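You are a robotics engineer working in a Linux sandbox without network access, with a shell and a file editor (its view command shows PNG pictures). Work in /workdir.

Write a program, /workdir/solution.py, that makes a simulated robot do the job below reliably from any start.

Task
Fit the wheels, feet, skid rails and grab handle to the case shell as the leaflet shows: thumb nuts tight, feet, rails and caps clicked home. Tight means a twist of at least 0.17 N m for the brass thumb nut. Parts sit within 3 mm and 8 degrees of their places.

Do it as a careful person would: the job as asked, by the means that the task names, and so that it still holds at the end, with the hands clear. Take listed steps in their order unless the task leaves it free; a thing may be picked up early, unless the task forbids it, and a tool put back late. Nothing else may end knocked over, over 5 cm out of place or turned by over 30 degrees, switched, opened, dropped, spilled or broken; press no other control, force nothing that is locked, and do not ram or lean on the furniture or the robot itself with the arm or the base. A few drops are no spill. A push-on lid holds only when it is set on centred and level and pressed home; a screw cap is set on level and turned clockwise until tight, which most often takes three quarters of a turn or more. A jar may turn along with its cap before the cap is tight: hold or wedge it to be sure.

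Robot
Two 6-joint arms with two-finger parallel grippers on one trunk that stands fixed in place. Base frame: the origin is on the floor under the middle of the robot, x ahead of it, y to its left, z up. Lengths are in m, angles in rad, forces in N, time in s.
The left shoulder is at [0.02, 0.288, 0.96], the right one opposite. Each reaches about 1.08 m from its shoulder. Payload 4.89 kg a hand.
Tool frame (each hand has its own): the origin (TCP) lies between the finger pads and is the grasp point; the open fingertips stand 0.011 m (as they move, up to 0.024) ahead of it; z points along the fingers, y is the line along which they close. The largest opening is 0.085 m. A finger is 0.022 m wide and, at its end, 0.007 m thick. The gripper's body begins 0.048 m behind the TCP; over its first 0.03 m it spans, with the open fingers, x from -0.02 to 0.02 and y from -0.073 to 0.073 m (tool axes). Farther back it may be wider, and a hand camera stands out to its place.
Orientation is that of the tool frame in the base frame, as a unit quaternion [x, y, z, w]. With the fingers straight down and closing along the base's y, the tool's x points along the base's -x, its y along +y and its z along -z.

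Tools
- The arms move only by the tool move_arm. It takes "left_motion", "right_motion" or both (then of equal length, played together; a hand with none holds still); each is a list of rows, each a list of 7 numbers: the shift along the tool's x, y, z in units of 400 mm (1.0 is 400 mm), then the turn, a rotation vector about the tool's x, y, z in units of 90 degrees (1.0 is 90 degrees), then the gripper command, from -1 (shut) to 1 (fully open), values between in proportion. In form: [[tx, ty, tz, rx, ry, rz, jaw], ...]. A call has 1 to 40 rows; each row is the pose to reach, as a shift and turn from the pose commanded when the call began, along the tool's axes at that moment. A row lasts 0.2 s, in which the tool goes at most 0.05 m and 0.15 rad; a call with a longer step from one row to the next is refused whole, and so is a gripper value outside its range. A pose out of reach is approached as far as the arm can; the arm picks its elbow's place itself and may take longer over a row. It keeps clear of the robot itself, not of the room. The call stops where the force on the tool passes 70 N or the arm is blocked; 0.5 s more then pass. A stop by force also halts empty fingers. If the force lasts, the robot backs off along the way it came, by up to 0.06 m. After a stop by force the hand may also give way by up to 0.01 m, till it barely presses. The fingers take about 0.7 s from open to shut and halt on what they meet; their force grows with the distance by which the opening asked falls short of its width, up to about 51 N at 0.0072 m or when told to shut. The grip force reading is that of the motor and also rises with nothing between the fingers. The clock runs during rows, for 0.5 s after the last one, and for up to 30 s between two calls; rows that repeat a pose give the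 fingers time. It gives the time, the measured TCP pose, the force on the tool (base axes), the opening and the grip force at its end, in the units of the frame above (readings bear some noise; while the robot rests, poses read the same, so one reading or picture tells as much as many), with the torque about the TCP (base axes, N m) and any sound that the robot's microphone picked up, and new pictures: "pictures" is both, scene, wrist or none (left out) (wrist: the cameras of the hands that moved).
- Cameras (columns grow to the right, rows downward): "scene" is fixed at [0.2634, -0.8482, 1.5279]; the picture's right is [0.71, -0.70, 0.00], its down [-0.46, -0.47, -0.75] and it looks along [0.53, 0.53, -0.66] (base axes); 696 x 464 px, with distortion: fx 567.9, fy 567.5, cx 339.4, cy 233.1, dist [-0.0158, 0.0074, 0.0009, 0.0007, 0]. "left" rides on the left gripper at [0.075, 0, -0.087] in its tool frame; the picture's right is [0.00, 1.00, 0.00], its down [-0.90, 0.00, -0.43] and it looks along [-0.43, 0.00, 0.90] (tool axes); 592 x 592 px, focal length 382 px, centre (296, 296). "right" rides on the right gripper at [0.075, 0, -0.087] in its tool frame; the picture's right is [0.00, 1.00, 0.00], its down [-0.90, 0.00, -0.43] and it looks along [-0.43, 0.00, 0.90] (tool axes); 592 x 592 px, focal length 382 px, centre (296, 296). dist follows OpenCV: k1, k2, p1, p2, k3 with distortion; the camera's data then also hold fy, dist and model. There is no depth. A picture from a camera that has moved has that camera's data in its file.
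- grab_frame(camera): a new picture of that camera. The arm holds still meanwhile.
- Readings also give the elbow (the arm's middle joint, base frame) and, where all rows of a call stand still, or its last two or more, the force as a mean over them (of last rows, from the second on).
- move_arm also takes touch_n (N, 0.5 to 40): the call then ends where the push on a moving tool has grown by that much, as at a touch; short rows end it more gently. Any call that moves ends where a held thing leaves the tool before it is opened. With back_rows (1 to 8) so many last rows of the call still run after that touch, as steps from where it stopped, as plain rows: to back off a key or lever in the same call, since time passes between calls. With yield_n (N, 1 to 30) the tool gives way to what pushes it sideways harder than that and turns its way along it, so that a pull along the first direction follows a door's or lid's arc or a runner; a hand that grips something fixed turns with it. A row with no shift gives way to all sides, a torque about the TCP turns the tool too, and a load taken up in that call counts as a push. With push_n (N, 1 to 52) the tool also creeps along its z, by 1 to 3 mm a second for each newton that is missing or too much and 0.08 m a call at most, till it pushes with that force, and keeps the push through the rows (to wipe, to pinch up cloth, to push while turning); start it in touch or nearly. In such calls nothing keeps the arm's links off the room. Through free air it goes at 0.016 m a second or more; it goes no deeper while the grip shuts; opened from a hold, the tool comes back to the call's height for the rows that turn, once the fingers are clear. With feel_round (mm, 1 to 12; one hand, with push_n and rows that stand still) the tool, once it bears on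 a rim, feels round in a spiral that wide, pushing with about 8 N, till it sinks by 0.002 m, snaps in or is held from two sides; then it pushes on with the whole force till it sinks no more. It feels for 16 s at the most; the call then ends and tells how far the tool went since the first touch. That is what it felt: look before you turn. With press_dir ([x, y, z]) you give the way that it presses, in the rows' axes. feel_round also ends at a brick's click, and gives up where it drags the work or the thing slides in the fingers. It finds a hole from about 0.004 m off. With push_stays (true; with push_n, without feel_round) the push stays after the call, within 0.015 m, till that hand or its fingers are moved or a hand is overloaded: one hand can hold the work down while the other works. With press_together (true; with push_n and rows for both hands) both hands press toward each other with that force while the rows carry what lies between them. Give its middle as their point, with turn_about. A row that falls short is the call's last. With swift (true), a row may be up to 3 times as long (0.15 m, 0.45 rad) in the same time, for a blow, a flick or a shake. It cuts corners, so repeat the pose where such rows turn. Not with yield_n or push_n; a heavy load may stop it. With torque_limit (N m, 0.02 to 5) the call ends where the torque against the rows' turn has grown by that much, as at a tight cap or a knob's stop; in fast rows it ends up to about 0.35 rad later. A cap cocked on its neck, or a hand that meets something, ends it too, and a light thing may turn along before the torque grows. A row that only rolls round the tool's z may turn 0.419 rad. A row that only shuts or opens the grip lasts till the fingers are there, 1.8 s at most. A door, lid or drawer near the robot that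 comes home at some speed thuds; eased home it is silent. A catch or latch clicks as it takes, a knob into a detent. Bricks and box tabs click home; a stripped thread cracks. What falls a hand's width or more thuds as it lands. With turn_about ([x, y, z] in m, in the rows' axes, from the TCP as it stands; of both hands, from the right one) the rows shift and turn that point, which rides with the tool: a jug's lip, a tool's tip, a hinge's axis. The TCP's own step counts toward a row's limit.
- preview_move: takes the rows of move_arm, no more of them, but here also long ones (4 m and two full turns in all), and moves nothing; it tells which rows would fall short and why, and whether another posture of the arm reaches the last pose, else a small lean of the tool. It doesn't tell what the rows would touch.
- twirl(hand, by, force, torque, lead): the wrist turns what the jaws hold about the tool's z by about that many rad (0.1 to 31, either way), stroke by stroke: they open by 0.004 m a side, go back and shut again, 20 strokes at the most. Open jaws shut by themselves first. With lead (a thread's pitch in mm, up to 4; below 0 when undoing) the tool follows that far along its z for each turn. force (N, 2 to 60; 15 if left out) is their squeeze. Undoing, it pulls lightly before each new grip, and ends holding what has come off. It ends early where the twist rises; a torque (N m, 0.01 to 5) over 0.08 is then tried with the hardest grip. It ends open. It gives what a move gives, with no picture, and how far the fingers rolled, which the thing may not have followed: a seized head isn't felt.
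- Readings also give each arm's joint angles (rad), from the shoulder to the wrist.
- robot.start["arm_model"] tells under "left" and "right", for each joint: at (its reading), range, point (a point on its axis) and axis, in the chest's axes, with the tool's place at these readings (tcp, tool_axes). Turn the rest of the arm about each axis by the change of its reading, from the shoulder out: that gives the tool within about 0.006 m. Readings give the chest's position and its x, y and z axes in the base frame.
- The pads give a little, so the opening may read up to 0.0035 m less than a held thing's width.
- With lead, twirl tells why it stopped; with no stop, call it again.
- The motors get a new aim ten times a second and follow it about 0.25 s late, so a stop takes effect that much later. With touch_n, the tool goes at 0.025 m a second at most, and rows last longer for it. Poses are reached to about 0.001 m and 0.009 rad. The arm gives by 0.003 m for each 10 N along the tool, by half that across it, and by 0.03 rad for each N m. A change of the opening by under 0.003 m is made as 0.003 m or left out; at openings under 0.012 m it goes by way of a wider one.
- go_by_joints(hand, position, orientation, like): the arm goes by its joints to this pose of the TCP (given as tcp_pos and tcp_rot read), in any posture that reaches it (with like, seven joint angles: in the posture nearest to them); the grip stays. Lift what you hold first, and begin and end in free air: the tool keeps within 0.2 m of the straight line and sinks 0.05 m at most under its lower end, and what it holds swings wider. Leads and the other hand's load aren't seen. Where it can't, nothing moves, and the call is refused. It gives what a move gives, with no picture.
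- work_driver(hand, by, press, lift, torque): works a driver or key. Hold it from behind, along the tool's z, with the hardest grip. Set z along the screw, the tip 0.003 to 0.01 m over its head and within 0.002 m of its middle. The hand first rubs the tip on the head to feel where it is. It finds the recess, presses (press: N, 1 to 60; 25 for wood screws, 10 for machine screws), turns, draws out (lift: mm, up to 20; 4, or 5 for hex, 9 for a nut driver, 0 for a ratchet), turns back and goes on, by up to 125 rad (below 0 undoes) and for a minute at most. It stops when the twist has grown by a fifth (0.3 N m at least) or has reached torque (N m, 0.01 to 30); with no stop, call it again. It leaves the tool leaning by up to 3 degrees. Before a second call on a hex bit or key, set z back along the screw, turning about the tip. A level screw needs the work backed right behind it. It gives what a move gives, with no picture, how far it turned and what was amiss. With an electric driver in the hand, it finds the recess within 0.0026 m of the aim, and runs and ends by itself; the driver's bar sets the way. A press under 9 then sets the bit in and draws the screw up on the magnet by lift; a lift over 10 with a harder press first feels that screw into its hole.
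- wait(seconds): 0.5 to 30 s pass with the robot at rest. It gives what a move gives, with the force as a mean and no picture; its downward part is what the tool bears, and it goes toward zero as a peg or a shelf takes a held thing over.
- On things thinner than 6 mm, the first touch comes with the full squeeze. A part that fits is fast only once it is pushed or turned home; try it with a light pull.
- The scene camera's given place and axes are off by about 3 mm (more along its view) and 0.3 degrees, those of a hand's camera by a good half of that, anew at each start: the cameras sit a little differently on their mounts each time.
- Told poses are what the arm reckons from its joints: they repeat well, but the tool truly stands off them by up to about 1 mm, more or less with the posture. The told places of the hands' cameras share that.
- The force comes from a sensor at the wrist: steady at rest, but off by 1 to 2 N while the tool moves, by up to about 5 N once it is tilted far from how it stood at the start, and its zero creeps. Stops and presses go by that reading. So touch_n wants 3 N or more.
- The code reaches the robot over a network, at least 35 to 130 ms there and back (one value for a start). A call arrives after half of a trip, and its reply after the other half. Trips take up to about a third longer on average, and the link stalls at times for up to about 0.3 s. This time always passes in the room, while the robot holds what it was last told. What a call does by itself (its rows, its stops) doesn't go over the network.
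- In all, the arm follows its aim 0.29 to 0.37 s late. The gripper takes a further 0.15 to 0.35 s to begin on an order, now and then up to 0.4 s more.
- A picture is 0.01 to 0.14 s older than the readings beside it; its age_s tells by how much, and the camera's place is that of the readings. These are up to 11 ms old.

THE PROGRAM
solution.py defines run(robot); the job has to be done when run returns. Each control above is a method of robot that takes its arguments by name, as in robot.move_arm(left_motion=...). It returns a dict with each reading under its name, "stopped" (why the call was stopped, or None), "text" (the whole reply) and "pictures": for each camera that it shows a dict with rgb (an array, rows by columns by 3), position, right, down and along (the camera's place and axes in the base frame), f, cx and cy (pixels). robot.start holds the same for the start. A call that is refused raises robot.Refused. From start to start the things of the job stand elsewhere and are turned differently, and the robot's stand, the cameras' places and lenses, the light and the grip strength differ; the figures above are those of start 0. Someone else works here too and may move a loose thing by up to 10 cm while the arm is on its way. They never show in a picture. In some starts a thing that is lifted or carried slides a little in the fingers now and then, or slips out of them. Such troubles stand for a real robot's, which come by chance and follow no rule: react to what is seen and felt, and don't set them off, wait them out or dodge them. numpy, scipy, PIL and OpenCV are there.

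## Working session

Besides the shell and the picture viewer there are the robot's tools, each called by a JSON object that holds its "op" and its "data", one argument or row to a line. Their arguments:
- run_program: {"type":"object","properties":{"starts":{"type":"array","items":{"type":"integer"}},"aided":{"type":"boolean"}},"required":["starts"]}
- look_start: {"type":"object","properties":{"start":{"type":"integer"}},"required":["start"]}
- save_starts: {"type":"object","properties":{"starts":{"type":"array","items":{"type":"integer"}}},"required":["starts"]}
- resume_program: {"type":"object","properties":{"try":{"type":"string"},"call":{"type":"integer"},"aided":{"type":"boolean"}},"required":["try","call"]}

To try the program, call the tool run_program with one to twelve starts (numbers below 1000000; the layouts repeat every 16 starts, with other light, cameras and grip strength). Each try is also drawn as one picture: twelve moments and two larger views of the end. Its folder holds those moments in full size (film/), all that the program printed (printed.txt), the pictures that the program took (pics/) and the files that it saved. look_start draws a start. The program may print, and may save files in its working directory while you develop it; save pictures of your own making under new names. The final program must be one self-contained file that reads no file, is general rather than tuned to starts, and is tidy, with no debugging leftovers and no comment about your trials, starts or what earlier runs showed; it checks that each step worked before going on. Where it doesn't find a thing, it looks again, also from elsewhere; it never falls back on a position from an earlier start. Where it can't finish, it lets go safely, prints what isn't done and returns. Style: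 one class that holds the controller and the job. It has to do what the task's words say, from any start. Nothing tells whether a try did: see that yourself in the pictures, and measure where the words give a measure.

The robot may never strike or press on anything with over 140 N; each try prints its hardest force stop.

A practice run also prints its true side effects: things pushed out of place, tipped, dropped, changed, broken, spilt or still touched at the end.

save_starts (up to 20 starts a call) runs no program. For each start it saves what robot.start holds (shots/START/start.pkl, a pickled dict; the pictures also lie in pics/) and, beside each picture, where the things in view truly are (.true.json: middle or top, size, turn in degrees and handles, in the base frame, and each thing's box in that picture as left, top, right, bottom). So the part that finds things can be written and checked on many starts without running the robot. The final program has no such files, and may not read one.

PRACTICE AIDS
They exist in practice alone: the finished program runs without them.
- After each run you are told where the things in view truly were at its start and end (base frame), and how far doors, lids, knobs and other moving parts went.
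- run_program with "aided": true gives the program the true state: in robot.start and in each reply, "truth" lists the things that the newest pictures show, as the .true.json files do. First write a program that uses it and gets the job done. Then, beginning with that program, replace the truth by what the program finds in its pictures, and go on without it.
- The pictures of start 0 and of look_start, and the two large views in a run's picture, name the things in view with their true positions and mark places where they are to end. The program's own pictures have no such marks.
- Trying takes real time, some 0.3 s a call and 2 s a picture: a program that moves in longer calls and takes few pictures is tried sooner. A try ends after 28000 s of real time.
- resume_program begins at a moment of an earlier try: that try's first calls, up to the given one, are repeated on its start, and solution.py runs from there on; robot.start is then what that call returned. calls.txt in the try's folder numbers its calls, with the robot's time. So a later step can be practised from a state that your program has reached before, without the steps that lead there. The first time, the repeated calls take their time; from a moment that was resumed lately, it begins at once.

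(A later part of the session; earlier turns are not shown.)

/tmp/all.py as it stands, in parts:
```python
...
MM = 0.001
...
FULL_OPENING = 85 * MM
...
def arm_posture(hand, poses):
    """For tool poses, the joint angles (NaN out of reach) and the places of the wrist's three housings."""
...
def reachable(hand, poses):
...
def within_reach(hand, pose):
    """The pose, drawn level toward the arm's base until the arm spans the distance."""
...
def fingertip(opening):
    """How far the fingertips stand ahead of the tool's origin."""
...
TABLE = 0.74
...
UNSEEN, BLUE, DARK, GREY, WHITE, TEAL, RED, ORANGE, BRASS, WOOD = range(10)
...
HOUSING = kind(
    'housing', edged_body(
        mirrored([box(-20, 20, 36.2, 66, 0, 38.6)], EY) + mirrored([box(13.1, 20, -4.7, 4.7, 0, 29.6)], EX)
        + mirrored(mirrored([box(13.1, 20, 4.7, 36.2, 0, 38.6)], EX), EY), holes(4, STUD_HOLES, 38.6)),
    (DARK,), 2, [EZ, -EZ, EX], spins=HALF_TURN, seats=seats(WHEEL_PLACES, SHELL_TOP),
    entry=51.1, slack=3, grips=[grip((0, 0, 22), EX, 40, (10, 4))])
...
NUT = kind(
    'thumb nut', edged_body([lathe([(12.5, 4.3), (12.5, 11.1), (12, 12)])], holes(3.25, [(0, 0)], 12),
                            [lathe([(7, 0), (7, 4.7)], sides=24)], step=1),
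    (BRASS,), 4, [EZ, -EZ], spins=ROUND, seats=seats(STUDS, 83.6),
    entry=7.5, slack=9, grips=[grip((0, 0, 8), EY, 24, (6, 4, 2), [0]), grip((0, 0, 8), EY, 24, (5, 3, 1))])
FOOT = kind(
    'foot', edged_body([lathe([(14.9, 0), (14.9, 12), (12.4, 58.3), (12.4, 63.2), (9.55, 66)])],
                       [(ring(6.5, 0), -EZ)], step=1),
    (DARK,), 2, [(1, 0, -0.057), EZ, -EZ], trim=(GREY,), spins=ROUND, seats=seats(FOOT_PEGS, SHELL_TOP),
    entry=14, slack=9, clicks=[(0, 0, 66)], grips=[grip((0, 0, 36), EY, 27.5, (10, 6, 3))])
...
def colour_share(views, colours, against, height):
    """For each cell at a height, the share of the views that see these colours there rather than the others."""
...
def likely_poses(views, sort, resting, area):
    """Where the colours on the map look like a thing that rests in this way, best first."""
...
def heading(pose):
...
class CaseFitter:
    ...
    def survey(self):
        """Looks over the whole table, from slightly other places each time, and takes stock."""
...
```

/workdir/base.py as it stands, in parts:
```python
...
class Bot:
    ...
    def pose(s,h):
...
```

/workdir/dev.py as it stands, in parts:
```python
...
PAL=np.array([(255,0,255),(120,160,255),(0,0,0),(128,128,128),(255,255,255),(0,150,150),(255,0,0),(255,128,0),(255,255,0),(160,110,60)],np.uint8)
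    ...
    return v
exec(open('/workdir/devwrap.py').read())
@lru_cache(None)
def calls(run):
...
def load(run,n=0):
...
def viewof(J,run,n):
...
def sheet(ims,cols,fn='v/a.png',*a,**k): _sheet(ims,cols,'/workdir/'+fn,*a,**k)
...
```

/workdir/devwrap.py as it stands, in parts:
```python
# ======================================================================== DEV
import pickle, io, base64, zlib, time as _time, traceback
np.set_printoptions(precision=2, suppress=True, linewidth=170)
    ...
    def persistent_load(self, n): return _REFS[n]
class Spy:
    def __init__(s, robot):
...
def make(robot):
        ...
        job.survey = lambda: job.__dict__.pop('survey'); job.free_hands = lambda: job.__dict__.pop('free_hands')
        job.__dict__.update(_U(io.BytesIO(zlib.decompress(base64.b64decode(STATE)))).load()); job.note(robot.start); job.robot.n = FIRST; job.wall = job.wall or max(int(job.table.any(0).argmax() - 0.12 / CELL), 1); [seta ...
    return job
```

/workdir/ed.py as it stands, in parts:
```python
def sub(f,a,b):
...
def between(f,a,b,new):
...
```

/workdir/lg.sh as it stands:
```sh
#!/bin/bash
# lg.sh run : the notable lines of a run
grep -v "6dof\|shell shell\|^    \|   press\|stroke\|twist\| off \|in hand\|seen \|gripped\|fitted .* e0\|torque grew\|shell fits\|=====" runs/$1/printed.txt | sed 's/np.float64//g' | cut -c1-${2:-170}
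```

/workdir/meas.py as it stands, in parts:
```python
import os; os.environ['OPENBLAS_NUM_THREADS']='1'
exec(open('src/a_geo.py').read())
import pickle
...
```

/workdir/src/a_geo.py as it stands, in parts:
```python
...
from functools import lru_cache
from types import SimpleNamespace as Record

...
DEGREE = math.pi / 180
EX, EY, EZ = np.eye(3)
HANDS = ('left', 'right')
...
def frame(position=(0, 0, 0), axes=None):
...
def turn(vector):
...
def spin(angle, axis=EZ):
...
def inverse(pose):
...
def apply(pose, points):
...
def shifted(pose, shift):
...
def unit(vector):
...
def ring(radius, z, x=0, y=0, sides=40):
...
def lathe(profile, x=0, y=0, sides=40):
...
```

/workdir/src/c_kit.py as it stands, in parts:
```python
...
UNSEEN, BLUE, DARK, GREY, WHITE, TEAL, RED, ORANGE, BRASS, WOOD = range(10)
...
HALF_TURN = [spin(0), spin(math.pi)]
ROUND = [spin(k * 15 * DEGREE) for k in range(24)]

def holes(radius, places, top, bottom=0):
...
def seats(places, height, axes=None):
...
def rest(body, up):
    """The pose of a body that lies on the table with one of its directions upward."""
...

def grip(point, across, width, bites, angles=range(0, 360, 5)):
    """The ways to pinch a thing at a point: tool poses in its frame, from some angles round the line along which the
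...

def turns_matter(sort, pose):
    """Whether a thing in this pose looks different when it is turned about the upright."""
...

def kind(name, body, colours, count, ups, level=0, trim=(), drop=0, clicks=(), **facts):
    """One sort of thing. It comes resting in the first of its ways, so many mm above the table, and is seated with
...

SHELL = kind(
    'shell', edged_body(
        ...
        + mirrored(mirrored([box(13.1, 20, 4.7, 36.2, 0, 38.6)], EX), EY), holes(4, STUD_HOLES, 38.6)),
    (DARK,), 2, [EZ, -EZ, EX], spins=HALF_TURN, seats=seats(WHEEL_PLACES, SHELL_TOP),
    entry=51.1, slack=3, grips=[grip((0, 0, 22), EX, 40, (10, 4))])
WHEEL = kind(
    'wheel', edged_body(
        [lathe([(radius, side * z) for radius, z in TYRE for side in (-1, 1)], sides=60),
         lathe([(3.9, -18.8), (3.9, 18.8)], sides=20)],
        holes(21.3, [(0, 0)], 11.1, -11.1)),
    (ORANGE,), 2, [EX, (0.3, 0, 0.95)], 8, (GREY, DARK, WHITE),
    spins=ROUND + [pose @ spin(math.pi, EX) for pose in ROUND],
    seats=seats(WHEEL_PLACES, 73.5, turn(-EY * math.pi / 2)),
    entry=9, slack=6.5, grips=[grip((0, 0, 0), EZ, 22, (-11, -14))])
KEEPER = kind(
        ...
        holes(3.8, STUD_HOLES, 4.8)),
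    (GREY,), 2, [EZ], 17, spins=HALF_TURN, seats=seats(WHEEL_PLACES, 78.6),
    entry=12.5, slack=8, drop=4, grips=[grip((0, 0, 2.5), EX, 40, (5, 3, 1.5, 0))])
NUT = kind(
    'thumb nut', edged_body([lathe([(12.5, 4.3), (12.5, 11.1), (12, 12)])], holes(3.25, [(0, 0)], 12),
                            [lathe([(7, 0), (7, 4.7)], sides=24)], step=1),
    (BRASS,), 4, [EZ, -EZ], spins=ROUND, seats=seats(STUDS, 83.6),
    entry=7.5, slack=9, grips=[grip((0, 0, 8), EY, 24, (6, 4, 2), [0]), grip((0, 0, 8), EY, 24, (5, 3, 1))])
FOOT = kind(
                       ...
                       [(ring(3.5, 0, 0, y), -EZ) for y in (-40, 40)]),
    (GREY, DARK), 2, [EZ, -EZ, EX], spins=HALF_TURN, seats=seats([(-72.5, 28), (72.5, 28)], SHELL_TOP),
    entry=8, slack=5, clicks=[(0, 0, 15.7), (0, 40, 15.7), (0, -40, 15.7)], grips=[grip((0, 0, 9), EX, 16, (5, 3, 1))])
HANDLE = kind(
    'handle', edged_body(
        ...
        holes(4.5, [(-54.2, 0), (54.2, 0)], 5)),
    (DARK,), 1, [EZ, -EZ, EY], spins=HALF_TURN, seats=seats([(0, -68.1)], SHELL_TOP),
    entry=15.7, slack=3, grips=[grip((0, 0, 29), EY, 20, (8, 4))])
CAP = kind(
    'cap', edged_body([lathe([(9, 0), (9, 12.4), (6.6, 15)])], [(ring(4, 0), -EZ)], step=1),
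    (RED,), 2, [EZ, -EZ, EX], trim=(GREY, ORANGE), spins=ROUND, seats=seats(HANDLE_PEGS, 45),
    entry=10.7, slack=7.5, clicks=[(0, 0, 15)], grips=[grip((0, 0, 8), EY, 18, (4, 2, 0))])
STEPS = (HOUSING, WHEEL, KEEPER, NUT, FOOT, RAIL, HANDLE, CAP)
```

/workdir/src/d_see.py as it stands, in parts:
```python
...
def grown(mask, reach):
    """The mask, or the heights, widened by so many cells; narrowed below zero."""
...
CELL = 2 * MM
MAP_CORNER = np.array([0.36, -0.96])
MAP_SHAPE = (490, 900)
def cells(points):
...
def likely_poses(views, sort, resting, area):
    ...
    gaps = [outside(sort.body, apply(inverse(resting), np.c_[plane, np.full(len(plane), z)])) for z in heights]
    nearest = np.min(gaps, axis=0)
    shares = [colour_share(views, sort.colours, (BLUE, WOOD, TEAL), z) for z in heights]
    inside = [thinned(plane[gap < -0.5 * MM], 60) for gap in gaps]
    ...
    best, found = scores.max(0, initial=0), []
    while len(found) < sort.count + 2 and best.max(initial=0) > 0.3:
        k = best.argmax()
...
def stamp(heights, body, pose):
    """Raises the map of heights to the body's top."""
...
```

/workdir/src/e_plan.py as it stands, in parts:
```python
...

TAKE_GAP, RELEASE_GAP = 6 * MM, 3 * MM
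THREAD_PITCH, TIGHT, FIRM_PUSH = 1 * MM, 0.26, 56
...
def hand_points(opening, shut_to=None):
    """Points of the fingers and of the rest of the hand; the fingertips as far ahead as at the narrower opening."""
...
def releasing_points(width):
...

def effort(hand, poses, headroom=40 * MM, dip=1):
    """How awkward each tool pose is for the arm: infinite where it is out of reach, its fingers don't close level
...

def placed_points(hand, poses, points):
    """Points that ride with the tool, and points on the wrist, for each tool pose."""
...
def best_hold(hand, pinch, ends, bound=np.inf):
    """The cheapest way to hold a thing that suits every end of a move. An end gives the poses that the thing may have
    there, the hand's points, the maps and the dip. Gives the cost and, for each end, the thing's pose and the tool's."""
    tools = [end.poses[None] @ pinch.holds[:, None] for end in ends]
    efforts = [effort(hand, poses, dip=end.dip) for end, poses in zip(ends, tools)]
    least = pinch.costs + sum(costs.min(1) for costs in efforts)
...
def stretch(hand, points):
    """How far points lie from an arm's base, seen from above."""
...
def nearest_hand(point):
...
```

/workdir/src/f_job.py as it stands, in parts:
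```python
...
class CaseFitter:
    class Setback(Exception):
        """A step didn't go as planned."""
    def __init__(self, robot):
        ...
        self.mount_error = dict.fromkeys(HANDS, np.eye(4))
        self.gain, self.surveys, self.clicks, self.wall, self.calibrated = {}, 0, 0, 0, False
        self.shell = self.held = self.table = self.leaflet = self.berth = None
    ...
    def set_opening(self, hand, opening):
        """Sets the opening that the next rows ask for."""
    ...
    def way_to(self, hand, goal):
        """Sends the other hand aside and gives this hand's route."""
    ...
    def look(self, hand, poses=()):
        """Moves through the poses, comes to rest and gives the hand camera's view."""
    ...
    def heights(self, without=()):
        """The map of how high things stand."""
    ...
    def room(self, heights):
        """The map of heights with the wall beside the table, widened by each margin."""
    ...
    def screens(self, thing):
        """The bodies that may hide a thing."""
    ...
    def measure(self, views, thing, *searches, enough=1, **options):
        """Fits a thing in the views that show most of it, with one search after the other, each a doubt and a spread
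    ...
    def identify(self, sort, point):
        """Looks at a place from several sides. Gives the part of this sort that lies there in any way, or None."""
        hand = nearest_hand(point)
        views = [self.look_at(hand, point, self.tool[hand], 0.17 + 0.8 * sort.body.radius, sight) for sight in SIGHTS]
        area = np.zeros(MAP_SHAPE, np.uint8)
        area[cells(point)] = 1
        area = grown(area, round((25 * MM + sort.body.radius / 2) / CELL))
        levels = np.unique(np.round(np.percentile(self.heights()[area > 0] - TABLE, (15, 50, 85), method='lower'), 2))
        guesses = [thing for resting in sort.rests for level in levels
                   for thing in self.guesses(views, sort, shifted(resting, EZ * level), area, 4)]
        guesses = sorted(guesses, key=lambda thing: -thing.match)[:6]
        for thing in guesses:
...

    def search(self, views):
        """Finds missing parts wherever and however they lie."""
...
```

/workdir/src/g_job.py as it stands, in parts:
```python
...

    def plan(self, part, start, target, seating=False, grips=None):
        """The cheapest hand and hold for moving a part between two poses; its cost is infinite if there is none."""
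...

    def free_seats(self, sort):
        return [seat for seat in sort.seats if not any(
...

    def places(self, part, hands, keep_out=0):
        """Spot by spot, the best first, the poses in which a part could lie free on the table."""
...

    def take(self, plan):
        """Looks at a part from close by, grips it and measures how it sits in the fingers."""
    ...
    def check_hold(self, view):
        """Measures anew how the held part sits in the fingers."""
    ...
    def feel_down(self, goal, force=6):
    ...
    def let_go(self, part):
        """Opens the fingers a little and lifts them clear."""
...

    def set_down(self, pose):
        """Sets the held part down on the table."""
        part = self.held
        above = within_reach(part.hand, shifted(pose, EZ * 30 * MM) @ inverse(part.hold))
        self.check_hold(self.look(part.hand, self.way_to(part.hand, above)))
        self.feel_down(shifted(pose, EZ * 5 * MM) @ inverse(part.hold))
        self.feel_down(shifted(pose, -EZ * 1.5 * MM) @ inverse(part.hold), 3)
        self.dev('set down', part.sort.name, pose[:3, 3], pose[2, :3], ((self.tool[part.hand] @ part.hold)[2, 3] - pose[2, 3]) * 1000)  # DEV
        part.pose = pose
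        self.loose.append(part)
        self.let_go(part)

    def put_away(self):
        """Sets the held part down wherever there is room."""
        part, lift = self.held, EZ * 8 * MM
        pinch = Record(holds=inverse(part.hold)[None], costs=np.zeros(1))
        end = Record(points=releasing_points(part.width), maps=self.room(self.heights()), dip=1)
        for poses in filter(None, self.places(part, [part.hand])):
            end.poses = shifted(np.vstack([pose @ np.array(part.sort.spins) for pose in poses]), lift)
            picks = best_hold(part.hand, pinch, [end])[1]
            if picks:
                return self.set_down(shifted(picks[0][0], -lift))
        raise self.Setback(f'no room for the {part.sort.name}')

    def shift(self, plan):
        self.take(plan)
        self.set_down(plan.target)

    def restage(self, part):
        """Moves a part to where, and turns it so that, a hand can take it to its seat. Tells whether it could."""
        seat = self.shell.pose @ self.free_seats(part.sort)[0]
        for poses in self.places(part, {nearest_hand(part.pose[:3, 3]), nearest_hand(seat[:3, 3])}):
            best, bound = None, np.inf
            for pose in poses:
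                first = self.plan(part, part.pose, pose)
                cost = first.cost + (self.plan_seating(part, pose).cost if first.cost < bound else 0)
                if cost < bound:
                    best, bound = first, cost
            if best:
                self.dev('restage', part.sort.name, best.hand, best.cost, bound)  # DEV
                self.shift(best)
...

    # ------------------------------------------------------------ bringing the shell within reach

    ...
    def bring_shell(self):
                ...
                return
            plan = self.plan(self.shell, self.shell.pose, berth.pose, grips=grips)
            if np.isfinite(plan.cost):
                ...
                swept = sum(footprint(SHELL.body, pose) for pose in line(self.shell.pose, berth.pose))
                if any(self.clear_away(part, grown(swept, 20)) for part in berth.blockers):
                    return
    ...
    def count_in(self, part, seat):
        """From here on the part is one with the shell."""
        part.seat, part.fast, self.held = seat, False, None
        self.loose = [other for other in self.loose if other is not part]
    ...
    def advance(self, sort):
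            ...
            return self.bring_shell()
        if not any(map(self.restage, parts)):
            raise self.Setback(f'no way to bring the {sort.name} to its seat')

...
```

View /workdir/v/a.png

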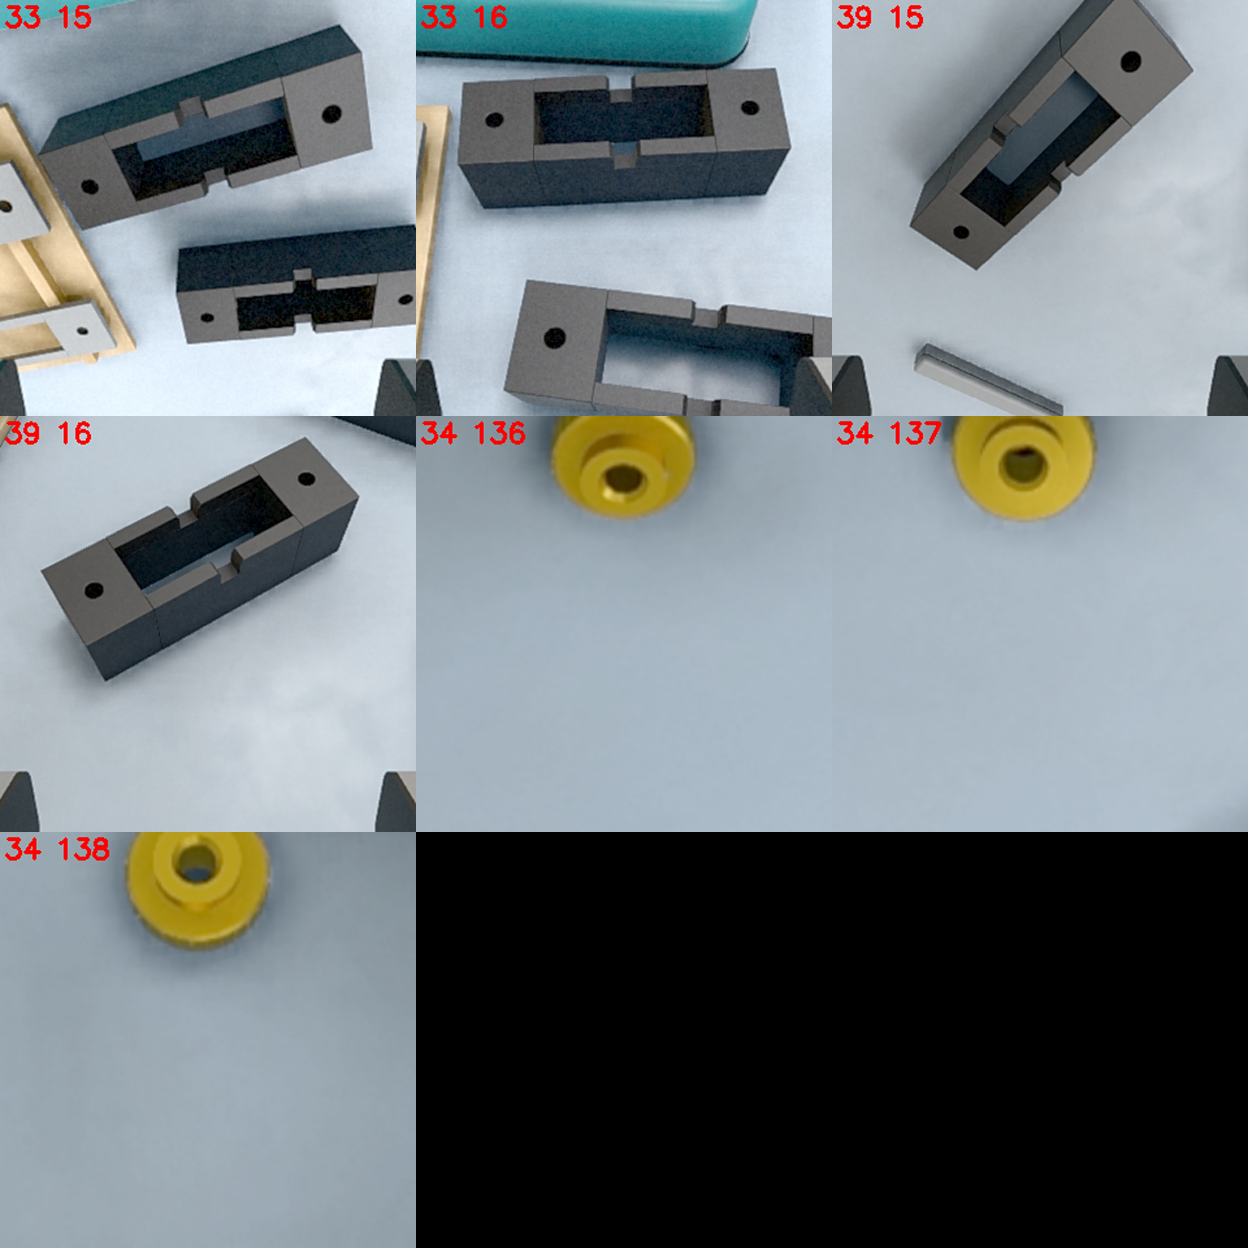

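```bash
cd /workdir && cat > t.py <<'E'
from dev import *
ims=[]
for R in ('022_start33','022_start39'):
    J=load(R); J.search=lambda v:setattr(J,'views',v); J.dev_things=lambda:None
    J.survey()
    print([(round(c.match,2),(c.pose[:2,3]*1000).round(),round(math.degrees(heading(c.pose)))) for c in J.candidates if c.sort in (HOUSING,)])
    print([(round(c.match,2),(c.pose[:2,3]*1000).round(),round(math.degrees(heading(c.pose)))) for c in J.candidates if c.sort in (FOOT,NUT)])
    for z in (4,19,35):
        s=colour_share(J.views,(DARK,),(BLUE,WOOD,TEAL),TABLE+z*MM)[130:300,510:660]
        ims.append(cv2.resize(np.dstack([(s*255).astype(np.uint8)]*3),None,fx=2,fy=2,interpolation=0))
    ims.append(cv2.resize(PAL[J.views[7].labels],(300,300),interpolation=0))
    ims.append(cv2.resize(J.views[7].rgb,(300,300)))
    print([( (p[:2,3]*1000).round(),round(math.degrees(heading(p)))) for p in likely_poses(J.views,HOUSING,HOUSING.comes,J.table&(J.leaflet==0))])
sheet(ims,5)
E
python t.py
```

```text
[12 50s] mount [ 2.66  0.03  0.55 -1.23 -1.08  0.76  1.34 -1.18  1.42  0.28 -2.96 -0.61] per view [0.15 0.1  0.15 0.32 0.49 0.28]
[12 50s] missing [('housing', 1)]
[(np.float64(0.31), array([ 845., -332.]), 8), (np.float64(0.27), array([ 718., -356.]), 6), (np.float64(0.86), array([771., 268.]), 82), (np.float64(0.3), array([754., 201.]), -1)]
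[(np.float64(0.71), array([ 821., -345.]), -35), (np.float64(0.85), array([ 870., -381.]), 142), (np.float64(0.88), array([ 859., -277.]), -162), (np.float64(0.67), array([ 800., -299.]), 24), (np.float64(0.45), array([745., 195.]), -89), (np.float64(0.47), array([750., 130.]), 95), (np.float64(0.52), array([ 840., -357.]), -40), (np.float64(0.47), array([ 890., -400.]), 139), (np.float64(0.85), array([ 779., -498.]), 1), (np.float64(0.82), array([ 869., -445.]), -1), (np.float64(0.82), array([ 701., -488.]), 1), (np.float64(0.78), array([1096., -429.]), 3)]
[(array([ 846., -332.]), 6), (array([770., 270.]), 84), (array([ 718., -358.]), 6), (array([836., 228.]), 18)]
[12 50s] mount [ 2.67 -0.21 -3.03 -3.6  -4.95  0.75 -3.05 -0.12  1.74 -1.59  1.9  -1.89] per view [0.15 0.25 0.17 0.53 0.45 0.6 ]
[12 50s] missing [('housing', 1), ('thumb nut', 1), ('foot', 1)]
[(np.float64(0.8), array([700., 139.]), 63), (np.float64(0.22), array([746., 192.]), 174)]
[(np.float64(0.54), array([ 651., -330.]), -82), (np.float64(0.55), array([ 663., -394.]), 103), (np.float64(0.47), array([ 637., -283.]), -76), (np.float64(0.49), array([ 654., -348.]), 104), (np.float64(0.64), array([ 849., -248.]), -61), (np.float64(0.91), array([ 880., -307.]), 116), (np.float64(0.48), array([ 634., -258.]), -85), (np.float64(0.47), array([ 640., -323.]), 95), (np.float64(0.81), array([ 705., -331.]), 1), (np.float64(0.84), array([ 831., -619.]), 0), (np.float64(0.78), array([1023.,  -96.]), -1), (np.float64(0.47), array([ 677., -491.]), 1)]
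[(array([700., 138.]), 66)]
```

View /workdir/v/a.png

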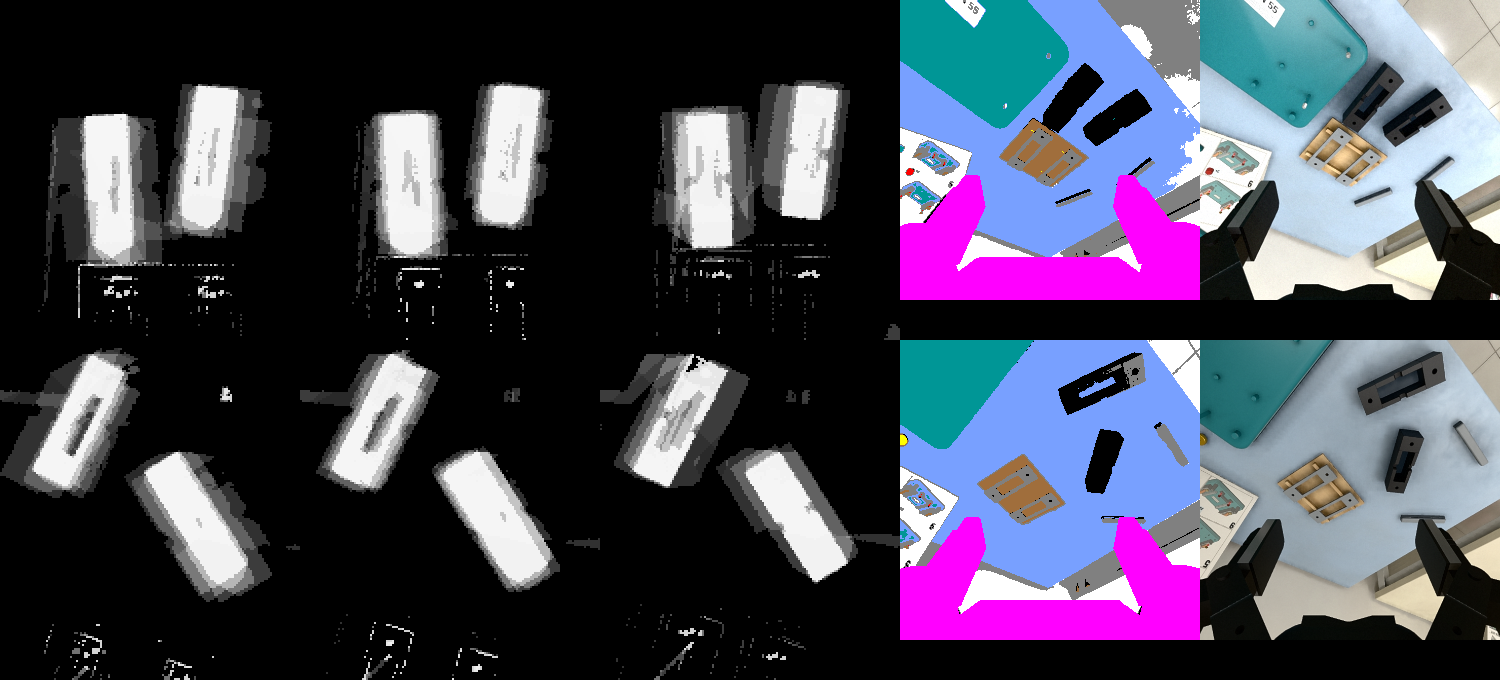

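```bash
cd /workdir && cat > t.py <<'E'
from ed import *
# --- templates
sub('src/d_see.py',"    nearest = np.min(gaps, axis=0)\n","    sides = ConvexHull(vertices[:, :2]).equations\n    nearest = (plane @ sides[:, :2].T + sides[:, 2]).max(1)\n")
sub('src/d_see.py',"sort.count + 2 and","sort.count + 3 and")
# --- kit
between('src/c_kit.py','def grip(','def turns_matter','''def grip(point, across, width, bites, asides=(0,), angles=range(0, 360, 5)):
    """The ways to pinch a thing at a point: tool poses in its frame, from some angles round the line along which the
    fingers close, with the fingertips so many mm past the point and so many aside of it."""
    across, holds, costs = unit(np.array(across, float)), [], []
    first = -EZ if abs(across[2]) < 0.5 else EX
    for angle, bite, aside, side in product(angles, bites, asides, (across, -across)):
        ahead = turn(across * angle * DEGREE) @ first
        holds.append(frame(np.array(point) * MM, np.c_[np.cross(side, ahead), side, ahead])
                     @ frame((aside * MM, 0, bite * MM - fingertip(width * MM))))
        costs.append(0.4 * bites.index(bite) / len(bites) + 0.04 * abs(aside))
    return Record(point=np.array(point) * MM, width=width * MM, holds=np.array(holds), costs=np.array(costs))


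def tipped(degrees):
    return math.sin(degrees * DEGREE), 0, math.cos(degrees * DEGREE)


''')
sub('src/a_geo.py',"from types","from itertools import product\nfrom types")
between('src/c_kit.py','def kind(','SHELL = kind','''def kind(name, body, colours, count, ups, stages=(), level=0, trim=(), drop=0, clicks=(), **facts):
    """One sort of thing. It rests with one of its ups upward, and comes with the first, so many mm above the table.
    A fallen one is righted by way of the stages, the nearest to its first way first. It is seated with the first of
    its grips."""
    return Record(name=name, body=body, colours=colours, trim=trim, count=count, drop=drop, clicks=clicks,
                  rests=[rest(body, up) for up in ups], stages=[rest(body, up) for up in (ups[0], *stages)],
                  comes=shifted(rest(body, ups[0]), EZ * level * MM), **facts)


''')
f='src/c_kit.py'
sub(f,"(DARK,), 2, [EZ, -EZ, EX], spins=HALF_TURN, seats=seats(WHEEL","(DARK,), 2, [EZ, -EZ, EX, EY], [EY], spins=HALF_TURN, seats=seats(WHEEL")
sub(f,"grips=[grip((0, 0, 22), EX, 40, (10, 4))])","grips=[grip((0, 0, 22), EX, 40, (10, 4)), grip((0, 0, 19.3), EZ, 38.6, (10, 4))])")
sub(f,"[EX, (0.3, 0, 0.95)], 8, (GREY, DARK, WHITE),","[EX, tipped(17.5)], level=8, trim=(GREY, DARK, WHITE),")
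sub(f,"grips=[grip((0, 0, 0), EZ, 22, (-11, -14))])","grips=[grip((0, 0, 0), EZ, 22, (-11, -14)), grip((0, 0, 0), EY, 64, (8, 4))])")
sub(f,"(GREY,), 2, [EZ], 17,","(GREY,), 2, [EZ], level=17,")
sub(f,"holes(3.25, [(0, 0)], 12),","holes(3.25, [(0, 0)], 12) + [(ring(7, 0, sides=24), -EZ)],")
sub(f,"lathe([(12.5, 4.3), (12.5, 11.1), (12, 12)])], holes","lathe([(12.5, 4.3), (12.5, 11.1), (12, 12)])],\n                            holes")
sub(f,"(BRASS,), 4, [EZ, -EZ], spins","(BRASS,), 4, [EZ, -EZ, EX], [tipped(35), tipped(68), EX], spins")
sub(f,"grips=[grip((0, 0, 8), EY, 24, (6, 4, 2), [0]), grip((0, 0, 8), EY, 24, (5, 3, 1))])","grips=[grip((0, 0, 8), EY, 24, (6, 4, 2), angles=[0]),\n                               grip((0, 0, 8), EY, 24, (5, 3, 1.5), CORNERS)])")
sub(f,"ROUND = [","CORNERS = (0, -5, 5, -9, 9)\nROUND = [")
sub(f,"(GREY, DARK), 2, [EZ, -EZ, EX], spins","(GREY, DARK), 2, [EZ, -EZ, EX, EY], [EY], spins")
sub(f,"(0, -40, 15.7)], grips=[grip((0, 0, 9), EX, 16, (5, 3, 1))])","(0, -40, 15.7)],\n    grips=[grip((0, 0, 9), EX, 16, (5, 3, 1, -1, -3)), grip((0, 0, 8), EZ, 15.7, (5, 2, -1))])")
sub(f,"(DARK,), 1, [EZ, -EZ, EY], spins","(DARK,), 1, [EZ, -EZ, (0, 1, -0.075)], [(0, 0.3, 1), EY], spins")
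sub(f,"grips=[grip((0, 0, 29), EY, 20, (8, 4))])","grips=[grip((0, 0, 29), EY, 20, (8, 4)), grip((0, 0, 20), EX, 80, (6, 3, 0), CORNERS)])")
sub(f,"(RED,), 2, [EZ, -EZ, EX], trim","(RED,), 2, [EZ, -EZ, EX], [tipped(25), EX], trim")
sub(f,"clicks=[(0, 0, 15)], grips=[grip((0, 0, 8), EY, 18, (4, 2, 0))])","clicks=[(0, 0, 15)],\n    grips=[grip((0, 0, 8), EY, 18, (4, 2, 0), angles=range(-20, 21, 5)), grip((0, 0, 7), EY, 18, (4, 2), CORNERS)])")
# --- planning
f='src/e_plan.py'
sub(f,"TAKE_GAP, RELEASE_GAP = 6 * MM, 3 * MM","TAKE_GAP, RELEASE_GAP, LEAST_DROP = 6 * MM, 3 * MM, 6 * MM")
between(f,'def effort','def placed_points','''def effort(hand, poses, headroom=40 * MM, dip=1, skew=0.07):
    """How awkward each tool pose is for the arm: infinite where it is out of reach, its fingers close too far off
    the level or its camera's side dips too far."""
    cost = np.full(poses.shape[:-2], np.inf)
    level = (np.abs(poses[..., 2, 1]) < skew) & (poses[..., 2, 2] < -0.45) & (poses[..., 2, 0] > -dip)
    poses = poses[level]
    joints = arm_posture(hand, poses)[0]
    strain = (2 * np.arccos(np.minimum(-poses[:, 2, 2], 1)) ** 2 + 0.5 * np.maximum(-poses[:, 2, 0], 0)
              + 3 * np.abs(poses[:, 2, 1]) + np.maximum(0.6 - joints[:, 2], 0) + 0.01 * joints[:, 5] ** 2)
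    cost[level] = np.where(reachable(hand, poses) & reachable(hand, shifted(poses, EZ * headroom)), strain, np.inf)
    return cost


''')
sub(f,"the maps and the dip. Gives the cost and, for each end, the thing's pose and the tool's.","the maps and the limits. Gives the cost and each end's pose of thing and tool.")
sub(f,"effort(hand, poses, dip=end.dip)","effort(hand, poses, **end.limits)")
f='src/g_job.py'
between(f,'    def plan(','    def free_seats','''    def plan(self, part, start, targets, seating=False, grips=None):
        """The cheapest hand and hold for moving a part from a pose to one of some others; its cost is infinite if
        there is none."""
        sort, best, spins = part.sort, Record(cost=np.inf), np.array(part.sort.spins)
        at_target = self.room(self.heights([part, *self.fitted] if part is self.shell else [part]))
        own = self.heights() if part is self.shell else np.zeros(MAP_SHAPE, np.float32)
        stamp(own, sort.body, start)
        at_start = [np.maximum(heights, own) for heights in at_target]
        drop = EZ * (sort.drop * MM if seating else 0 if part is self.shell else LEAST_DROP)
        targets = np.vstack([shifted(target, drop) @ spins for target in targets])
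        for pinch in grips or sort.grips[:1 if seating else None]:
            ends = [Record(poses=start @ spins, points=hand_points(pinch.width + 2 * TAKE_GAP, pinch.width),
                           maps=at_start, limits={'skew': 0.5}),
                    Record(poses=targets, points=releasing_points(pinch.width),
                           maps=at_target, limits={'dip': 0.4} if seating else {})]
            for hand in HANDS:
                cost, picks = best_hold(hand, pinch, ends, best.cost)
                if picks:
                    best = Record(cost=cost, part=part, hand=hand, width=pinch.width, start=picks[0][0],
                                  take=picks[0][1], target=shifted(picks[1][0], -drop))
        return best

    def plan_seating(self, part, start):
        return self.plan(part, start, [self.shell.pose @ seat for seat in self.free_seats(part.sort)], True)

''')
between(f,'    def places','    def take','''    def places(self, part, resting, hands, keep_out=0):
        """Spot by spot, the best first, the poses in which a part could rest free on the table in one way."""
        free = self.table & (self.heights([part]) < TABLE + MM) & (keep_out == 0)
        space = cv2.distanceTransform(free, cv2.DIST_L2, 5) * CELL
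        spots = np.argwhere(space[::8, ::8] > 30 * MM) * 8 * CELL + MAP_CORNER
        costs = (10 * sum(np.maximum(stretch(hand, spots) - 0.78, 0) for hand in hands)
                 + 15 * np.maximum(80 * MM + part.sort.body.radius / 2 - space[cells(spots)], 0)
                 + np.linalg.norm(spots - part.pose[:2, 3], axis=1))
        for _ in range(min(8, len(spots))):
            spot = spots[costs.argmin()]
            costs[np.linalg.norm(spots - spot, axis=1) < 60 * MM] += 100
            poses = [shifted(spin(yaw * DEGREE) @ resting, (*spot, 0))
                     for yaw in (range(0, 360, 45) if turns_matter(part.sort, resting) else [0])]
            poses = [pose for pose in poses if space[cells(apply(pose, part.sort.body.vertices))].min() > 14 * MM]
            if poses:
                yield poses

''')
between(f,'    def set_down','    # ------------------------------------------------------------ bringing','''    def set_down(self, pose):
        """Sets the held part down on the table, or lets it go just above it if the fingers would touch first."""
        part = self.held
        above = within_reach(part.hand, shifted(pose, EZ * 30 * MM) @ inverse(part.hold))
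        self.check_hold(self.look(part.hand, self.way_to(part.hand, above)))
        tool = pose @ inverse(part.hold)
        lift = max(TABLE + MM - apply(tool, np.vstack(hand_points(part.width)))[:, 2].min(), -1.5 * MM)
        self.feel_down(shifted(tool, EZ * (lift + 6 * MM)))
        self.feel_down(shifted(tool, EZ * lift), 3)
        self.dev('set down', part.sort.name, pose[:3, 3], pose[2, :3], lift * 1000, ((self.tool[part.hand] @ part.hold)[2, 3] - pose[2, 3]) * 1000)  # DEV
        self.let_go(part)
        found = self.identify(part.sort, apply(pose, part.sort.body.middle))
        if not found:
            raise self.Setback(f'the {part.sort.name} is not where it was set down')
        self.loose.append(found)

    def put_away(self):
        """Sets the held part down wherever there is room."""
        part, lift = self.held, EZ * (LEAST_DROP + 3 * MM)
        pinch = Record(holds=inverse(part.hold)[None], costs=np.zeros(1))
        end = Record(points=releasing_points(part.width), maps=self.room(self.heights()), limits={'skew': 0.15})
        for resting in part.sort.stages + part.sort.rests[1:]:
            for poses in self.places(part, resting, [part.hand]):
                end.poses = shifted(np.vstack([pose @ np.array(part.sort.spins) for pose in poses]), lift)
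                picks = best_hold(part.hand, pinch, [end])[1]
                if picks:
                    return self.set_down(shifted(picks[0][0], -lift))
        raise self.Setback(f'no room for the {part.sort.name}')

    def shift(self, plans):
        """Carries out the first of some plans that can be carried out. Tells whether there was one."""
        plan = next((plan for plan in plans if np.isfinite(plan.cost)), None)
        if plan:
            self.dev('shift', plan.part.sort.name, plan.hand, plan.cost, 'from', plan.start[2, :3], 'to', plan.target[2, :3], 'tilt', math.degrees(math.acos(min(-plan.take[2, 2], 1))))  # DEV
            self.take(plan)
            self.set_down(plan.target)
        return plan is not None

    def staging_plans(self, part):
        """Plans that move a part to where a hand can take it to its seat; then ones that right it by a stage."""
        seat = self.shell.pose @ self.free_seats(part.sort)[0]
        hands = {nearest_hand(part.pose[:3, 3]), nearest_hand(seat[:3, 3])}
        for poses in self.places(part, part.sort.stages[0], hands):
            if np.isfinite(self.plan(part, part.pose, poses).cost):
                poses = [pose for pose in poses if np.isfinite(self.plan_seating(part, pose).cost)]
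                if poses:
                    yield self.plan(part, part.pose, poses)
        for stage in part.sort.stages:
            if same_way_up(part.sort, stage, part.pose):
                break
            yield from self.moving_plans(part, stage)

    def moving_plans(self, part, resting=None, keep_out=0):
        """Plans that move a part to a roomy place, by default with the same side up."""
        if resting is None:
            resting = max(part.sort.rests, key=lambda way: same_way_up(part.sort, way, part.pose))
        for poses in self.places(part, resting, [nearest_hand(part.pose[:3, 3])], keep_out):
            yield self.plan(part, part.pose, poses)

    def make_room(self, part):
        """Moves a part that can't be taken as needed to a roomy place, or else moves its nearest neighbour away."""
        middle = apply(part.pose, part.sort.body.middle)
        near = np.zeros(MAP_SHAPE, np.uint8)
        cv2.circle(near, [int(index) for index in cells(middle)[::-1]], round(60 * MM / CELL), 1, -1)
        by_distance = sorted(self.loose, key=lambda other: np.linalg.norm(apply(other.pose, other.sort.body.middle) - middle))
        return any(self.shift(self.moving_plans(other, keep_out=near)) for other in by_distance[:3])

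''')
sub(f,"self.plan(self.shell, self.shell.pose, berth.pose, grips=grips)","self.plan(self.shell, self.shell.pose, [berth.pose], grips=grips)")
sub(f,"if any(self.clear_away(part, grown(swept, 20)) for part in berth.blockers):","if any(self.shift(self.moving_plans(part, keep_out=grown(swept, 20))) for part in berth.blockers):")
sub(f,"""        if not any(map(self.restage, parts)):
""","""        self.detours += 1
        if self.detours > 8 or not (any(self.shift(self.staging_plans(part)) for part in parts)
                                    or any(map(self.make_room, parts))):
""")
sub(f,"part.seat, part.fast, self.held = seat, False, None","part.seat, part.fast, self.held, self.detours = seat, False, None, 0")
sub('src/f_job.py',"self.gain, self.surveys, self.clicks, self.wall, self.calibrated = {}, 0, 0, 0, False","self.gain, self.calibrated = {}, False\n        self.surveys = self.clicks = self.detours = self.wall = 0")
sub('src/c_kit.py',"def kind(",'''def same_way_up(sort, pose, other):
    return max((pose @ symmetry)[2, :3] @ other[2, :3] for symmetry in sort.spins) > math.cos(12 * DEGREE)


def kind(''')
f='src/f_job.py'
between(f,"        guesses = sorted(guesses, key=lambda thing: -thing.match)[:6]","    def search",'''        guesses = sorted(guesses, key=lambda thing: -thing.match)[:8]
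        for thing in guesses:
            thing.pose, thing.match = self.measure(views, thing, ((2, 2, 2, 0, 0, 1), 4), ((5, 5, 8, 10, 10, 5), 10),
                                                   ((8, 8, 10, 20, 20, 10), 25))
            points = apply(thing.pose, np.vstack([sort.body.points, sort.body.vertices]))
            afloat = abs((points[:, 2] - ground[cells(points)]).min()) / MM
            thing.rating = (thing.match - 0.03 * np.clip(afloat - 1.2, 0, 4)
                            + 0.02 * same_way_up(sort, sort.comes, thing.pose))
        best = max(guesses, key=lambda thing: thing.rating, default=None)
        self.dev('identify', sort.name, point, levels, *[f'{t.match:.2f}/{t.rating:.2f}{t.pose[2, :3].round(1)}' for t in sorted(guesses, key=lambda t: -t.rating)[:5]])  # DEV
        if best: self.last_fit = (views, sort.body, best.pose, self.screens(best), best.match, best.rating); self.dev_fit('identified', best, best.pose, 0)  # DEV
        return best if best and best.match > 0.6 else None

''')
sub(f,"        levels = np.unique(np.round(np.percentile(self.heights()[area > 0] - TABLE,","        ground = self.heights()\n        levels = np.unique(np.round(np.percentile(ground[area > 0] - TABLE,")
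sub(f,"        hand = nearest_hand(point)\n","        hand = nearest_hand(point)\n        self.set_opening(hand, FULL_OPENING)\n")
# --- dev log to a file
sub('devwrap.py',"class Spy:","_print = print\ndef print(*a, **k):\n    if os.path.exists('calls.pkl') and os.getcwd() != '/tmp':\n        with open('log.txt', 'a') as f: _print(*a, file=f)\n        if str(a[0]).startswith(('Setback', 'Not fitted', 'All parts', 'The ', 'DROP')): _print(str(a[0])[:90])\n    else: _print(*a, **k)\nclass Spy:")
sub('devwrap.py',"import pickle, io,","import os, pickle, io,")
sub('devwrap.py',"job.__dict__.setdefault('clicks', 0)","job.__dict__.setdefault('clicks', 0)")
sub('lg.sh','runs/$1/printed.txt','runs/$1/log.txt')
E
python t.py && cat > t.py <<'E'
from dev import *
for R in ('022_start33','022_start39','022_start32','022_start34'):
    J=load(R); J.search=lambda v:setattr(J,'views',v); J.dev_things=lambda:None
    t=time.process_time(); J.survey(); print(time.process_time()-t)
def ident(R,state,ns,sort,point):
    J=load(R,state); J.loose=[p for p in J.loose if np.linalg.norm((apply(p.pose,p.sort.body.middle)-point)[:2])>0.02]
    vs=[viewof(J,R,n) for n in ns]; it=iter(vs); J.look_at=lambda *a:next(it)
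    t=time.process_time(); J.identify(sort,np.array(point)); print(time.process_time()-t)
ident('022_start33',16,(13,15,16),HOUSING,(0.8,0.17,0.76)) if 'left' in calls('022_start33')[13][2]['pictures'] else print([n for n in range(13,17) if calls('022_start33')[n][2]['pictures']])
ident('022_start34',138,(136,137,138),NUT,(0.874,-0.5,0.75))
ident('022_start39',25,[n for n in range(22,26) if calls('022_start39')[n][2]['pictures']],NUT,(0.679,-0.493,0.75))
ident('022_start39',25,[n for n in range(13,17) if calls('022_start39')[n][2]['pictures']],HOUSING,(0.797,0.254,0.76))
E
python t.py
```

```text
[12 50s] mount [ 2.61  0.16  0.46 -1.11 -0.91  0.9   1.14 -1.29  1.33  0.01 -2.63 -0.46] per view [0.16 0.11 0.16 0.33 0.53 0.29]
[12 50s] missing []
14.323361315000001
[12 50s] mount [ 2.52 -0.28 -3.35 -3.66 -4.77  0.62 -3.26 -0.07  1.71 -1.57  2.1  -1.81] per view [0.16 0.28 0.19 0.58 0.46 0.66]
[12 50s] missing [('thumb nut', 1)]
14.980810608999999
[12 52s] mount [ 0.81  0.63 -2.59 -0.36  2.22  5.07 -1.7   0.1   1.92 -0.47  1.01 -0.37] per view [0.12 0.21 0.24 0.61 0.5  0.42]
[12 52s] missing []
14.628506678
[12 50s] mount [ 1.83 -0.58  1.48  1.61  0.22  0.31 -0.8   1.25  0.48 -0.23 -1.09  1.19] per view [0.1  0.24 0.18 0.75 0.54 0.4 ]
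[12 50s] missing []
15.206964974999998
[16 0s] identify housing [0.8  0.17 0.76] [0.] 0.82/0.84[-0. -0.  1.] 0.79/0.79[ 0.  0. -1.] 0.69/0.68[1. 0. 0.] 0.69/0.68[ 1. -0. -0.] 0.51/0.39[1. 0. 0.]
[16 0s] identified housing e0.82 c0.84 [0. 0. 0.] [0. 0. 0.] 
7.209487023999998
[138 0s] identify thumb nut [ 0.87 -0.5   0.75] [0.] 0.80/0.80[-0.  0. -1.] 0.79/0.72[-0.  0.  1.] 0.49/0.49[ 1.  0. -0.] 0.48/0.46[ 1. -0. -0.] 0.33/0.21[ 1.   0.1 -0.2]
[138 0s] identified thumb nut e0.80 c0.80 [0. 0. 0.] [0. 0. 0.] 
2.4290719629999984
[25 0s] identify thumb nut [ 0.68 -0.49  0.75] [0.] 0.84/0.86[0. 0. 1.] 0.75/0.70[-0. -0. -1.] 0.55/0.55[ 1.  0. -0.] 0.46/0.46[ 1. -0. -0.]
[25 0s] identified thumb nut e0.84 c0.86 [0. 0. 0.] [0. 0. 0.] 
1.175845370999994
[25 0s] identify housing [0.8  0.25 0.76] [0.] 0.78/0.80[-0.  0.  1.] 0.77/0.77[ 0.  0. -1.] 0.72/0.70[ 1. -0. -0.] 0.71/0.70[1. 0. 0.] 0.20/0.21[ 0. -0.  1.]
[25 0s] identified housing e0.78 c0.80 [0. 0. 0.] [0. 0. 0.] 
3.1486542300000053
```

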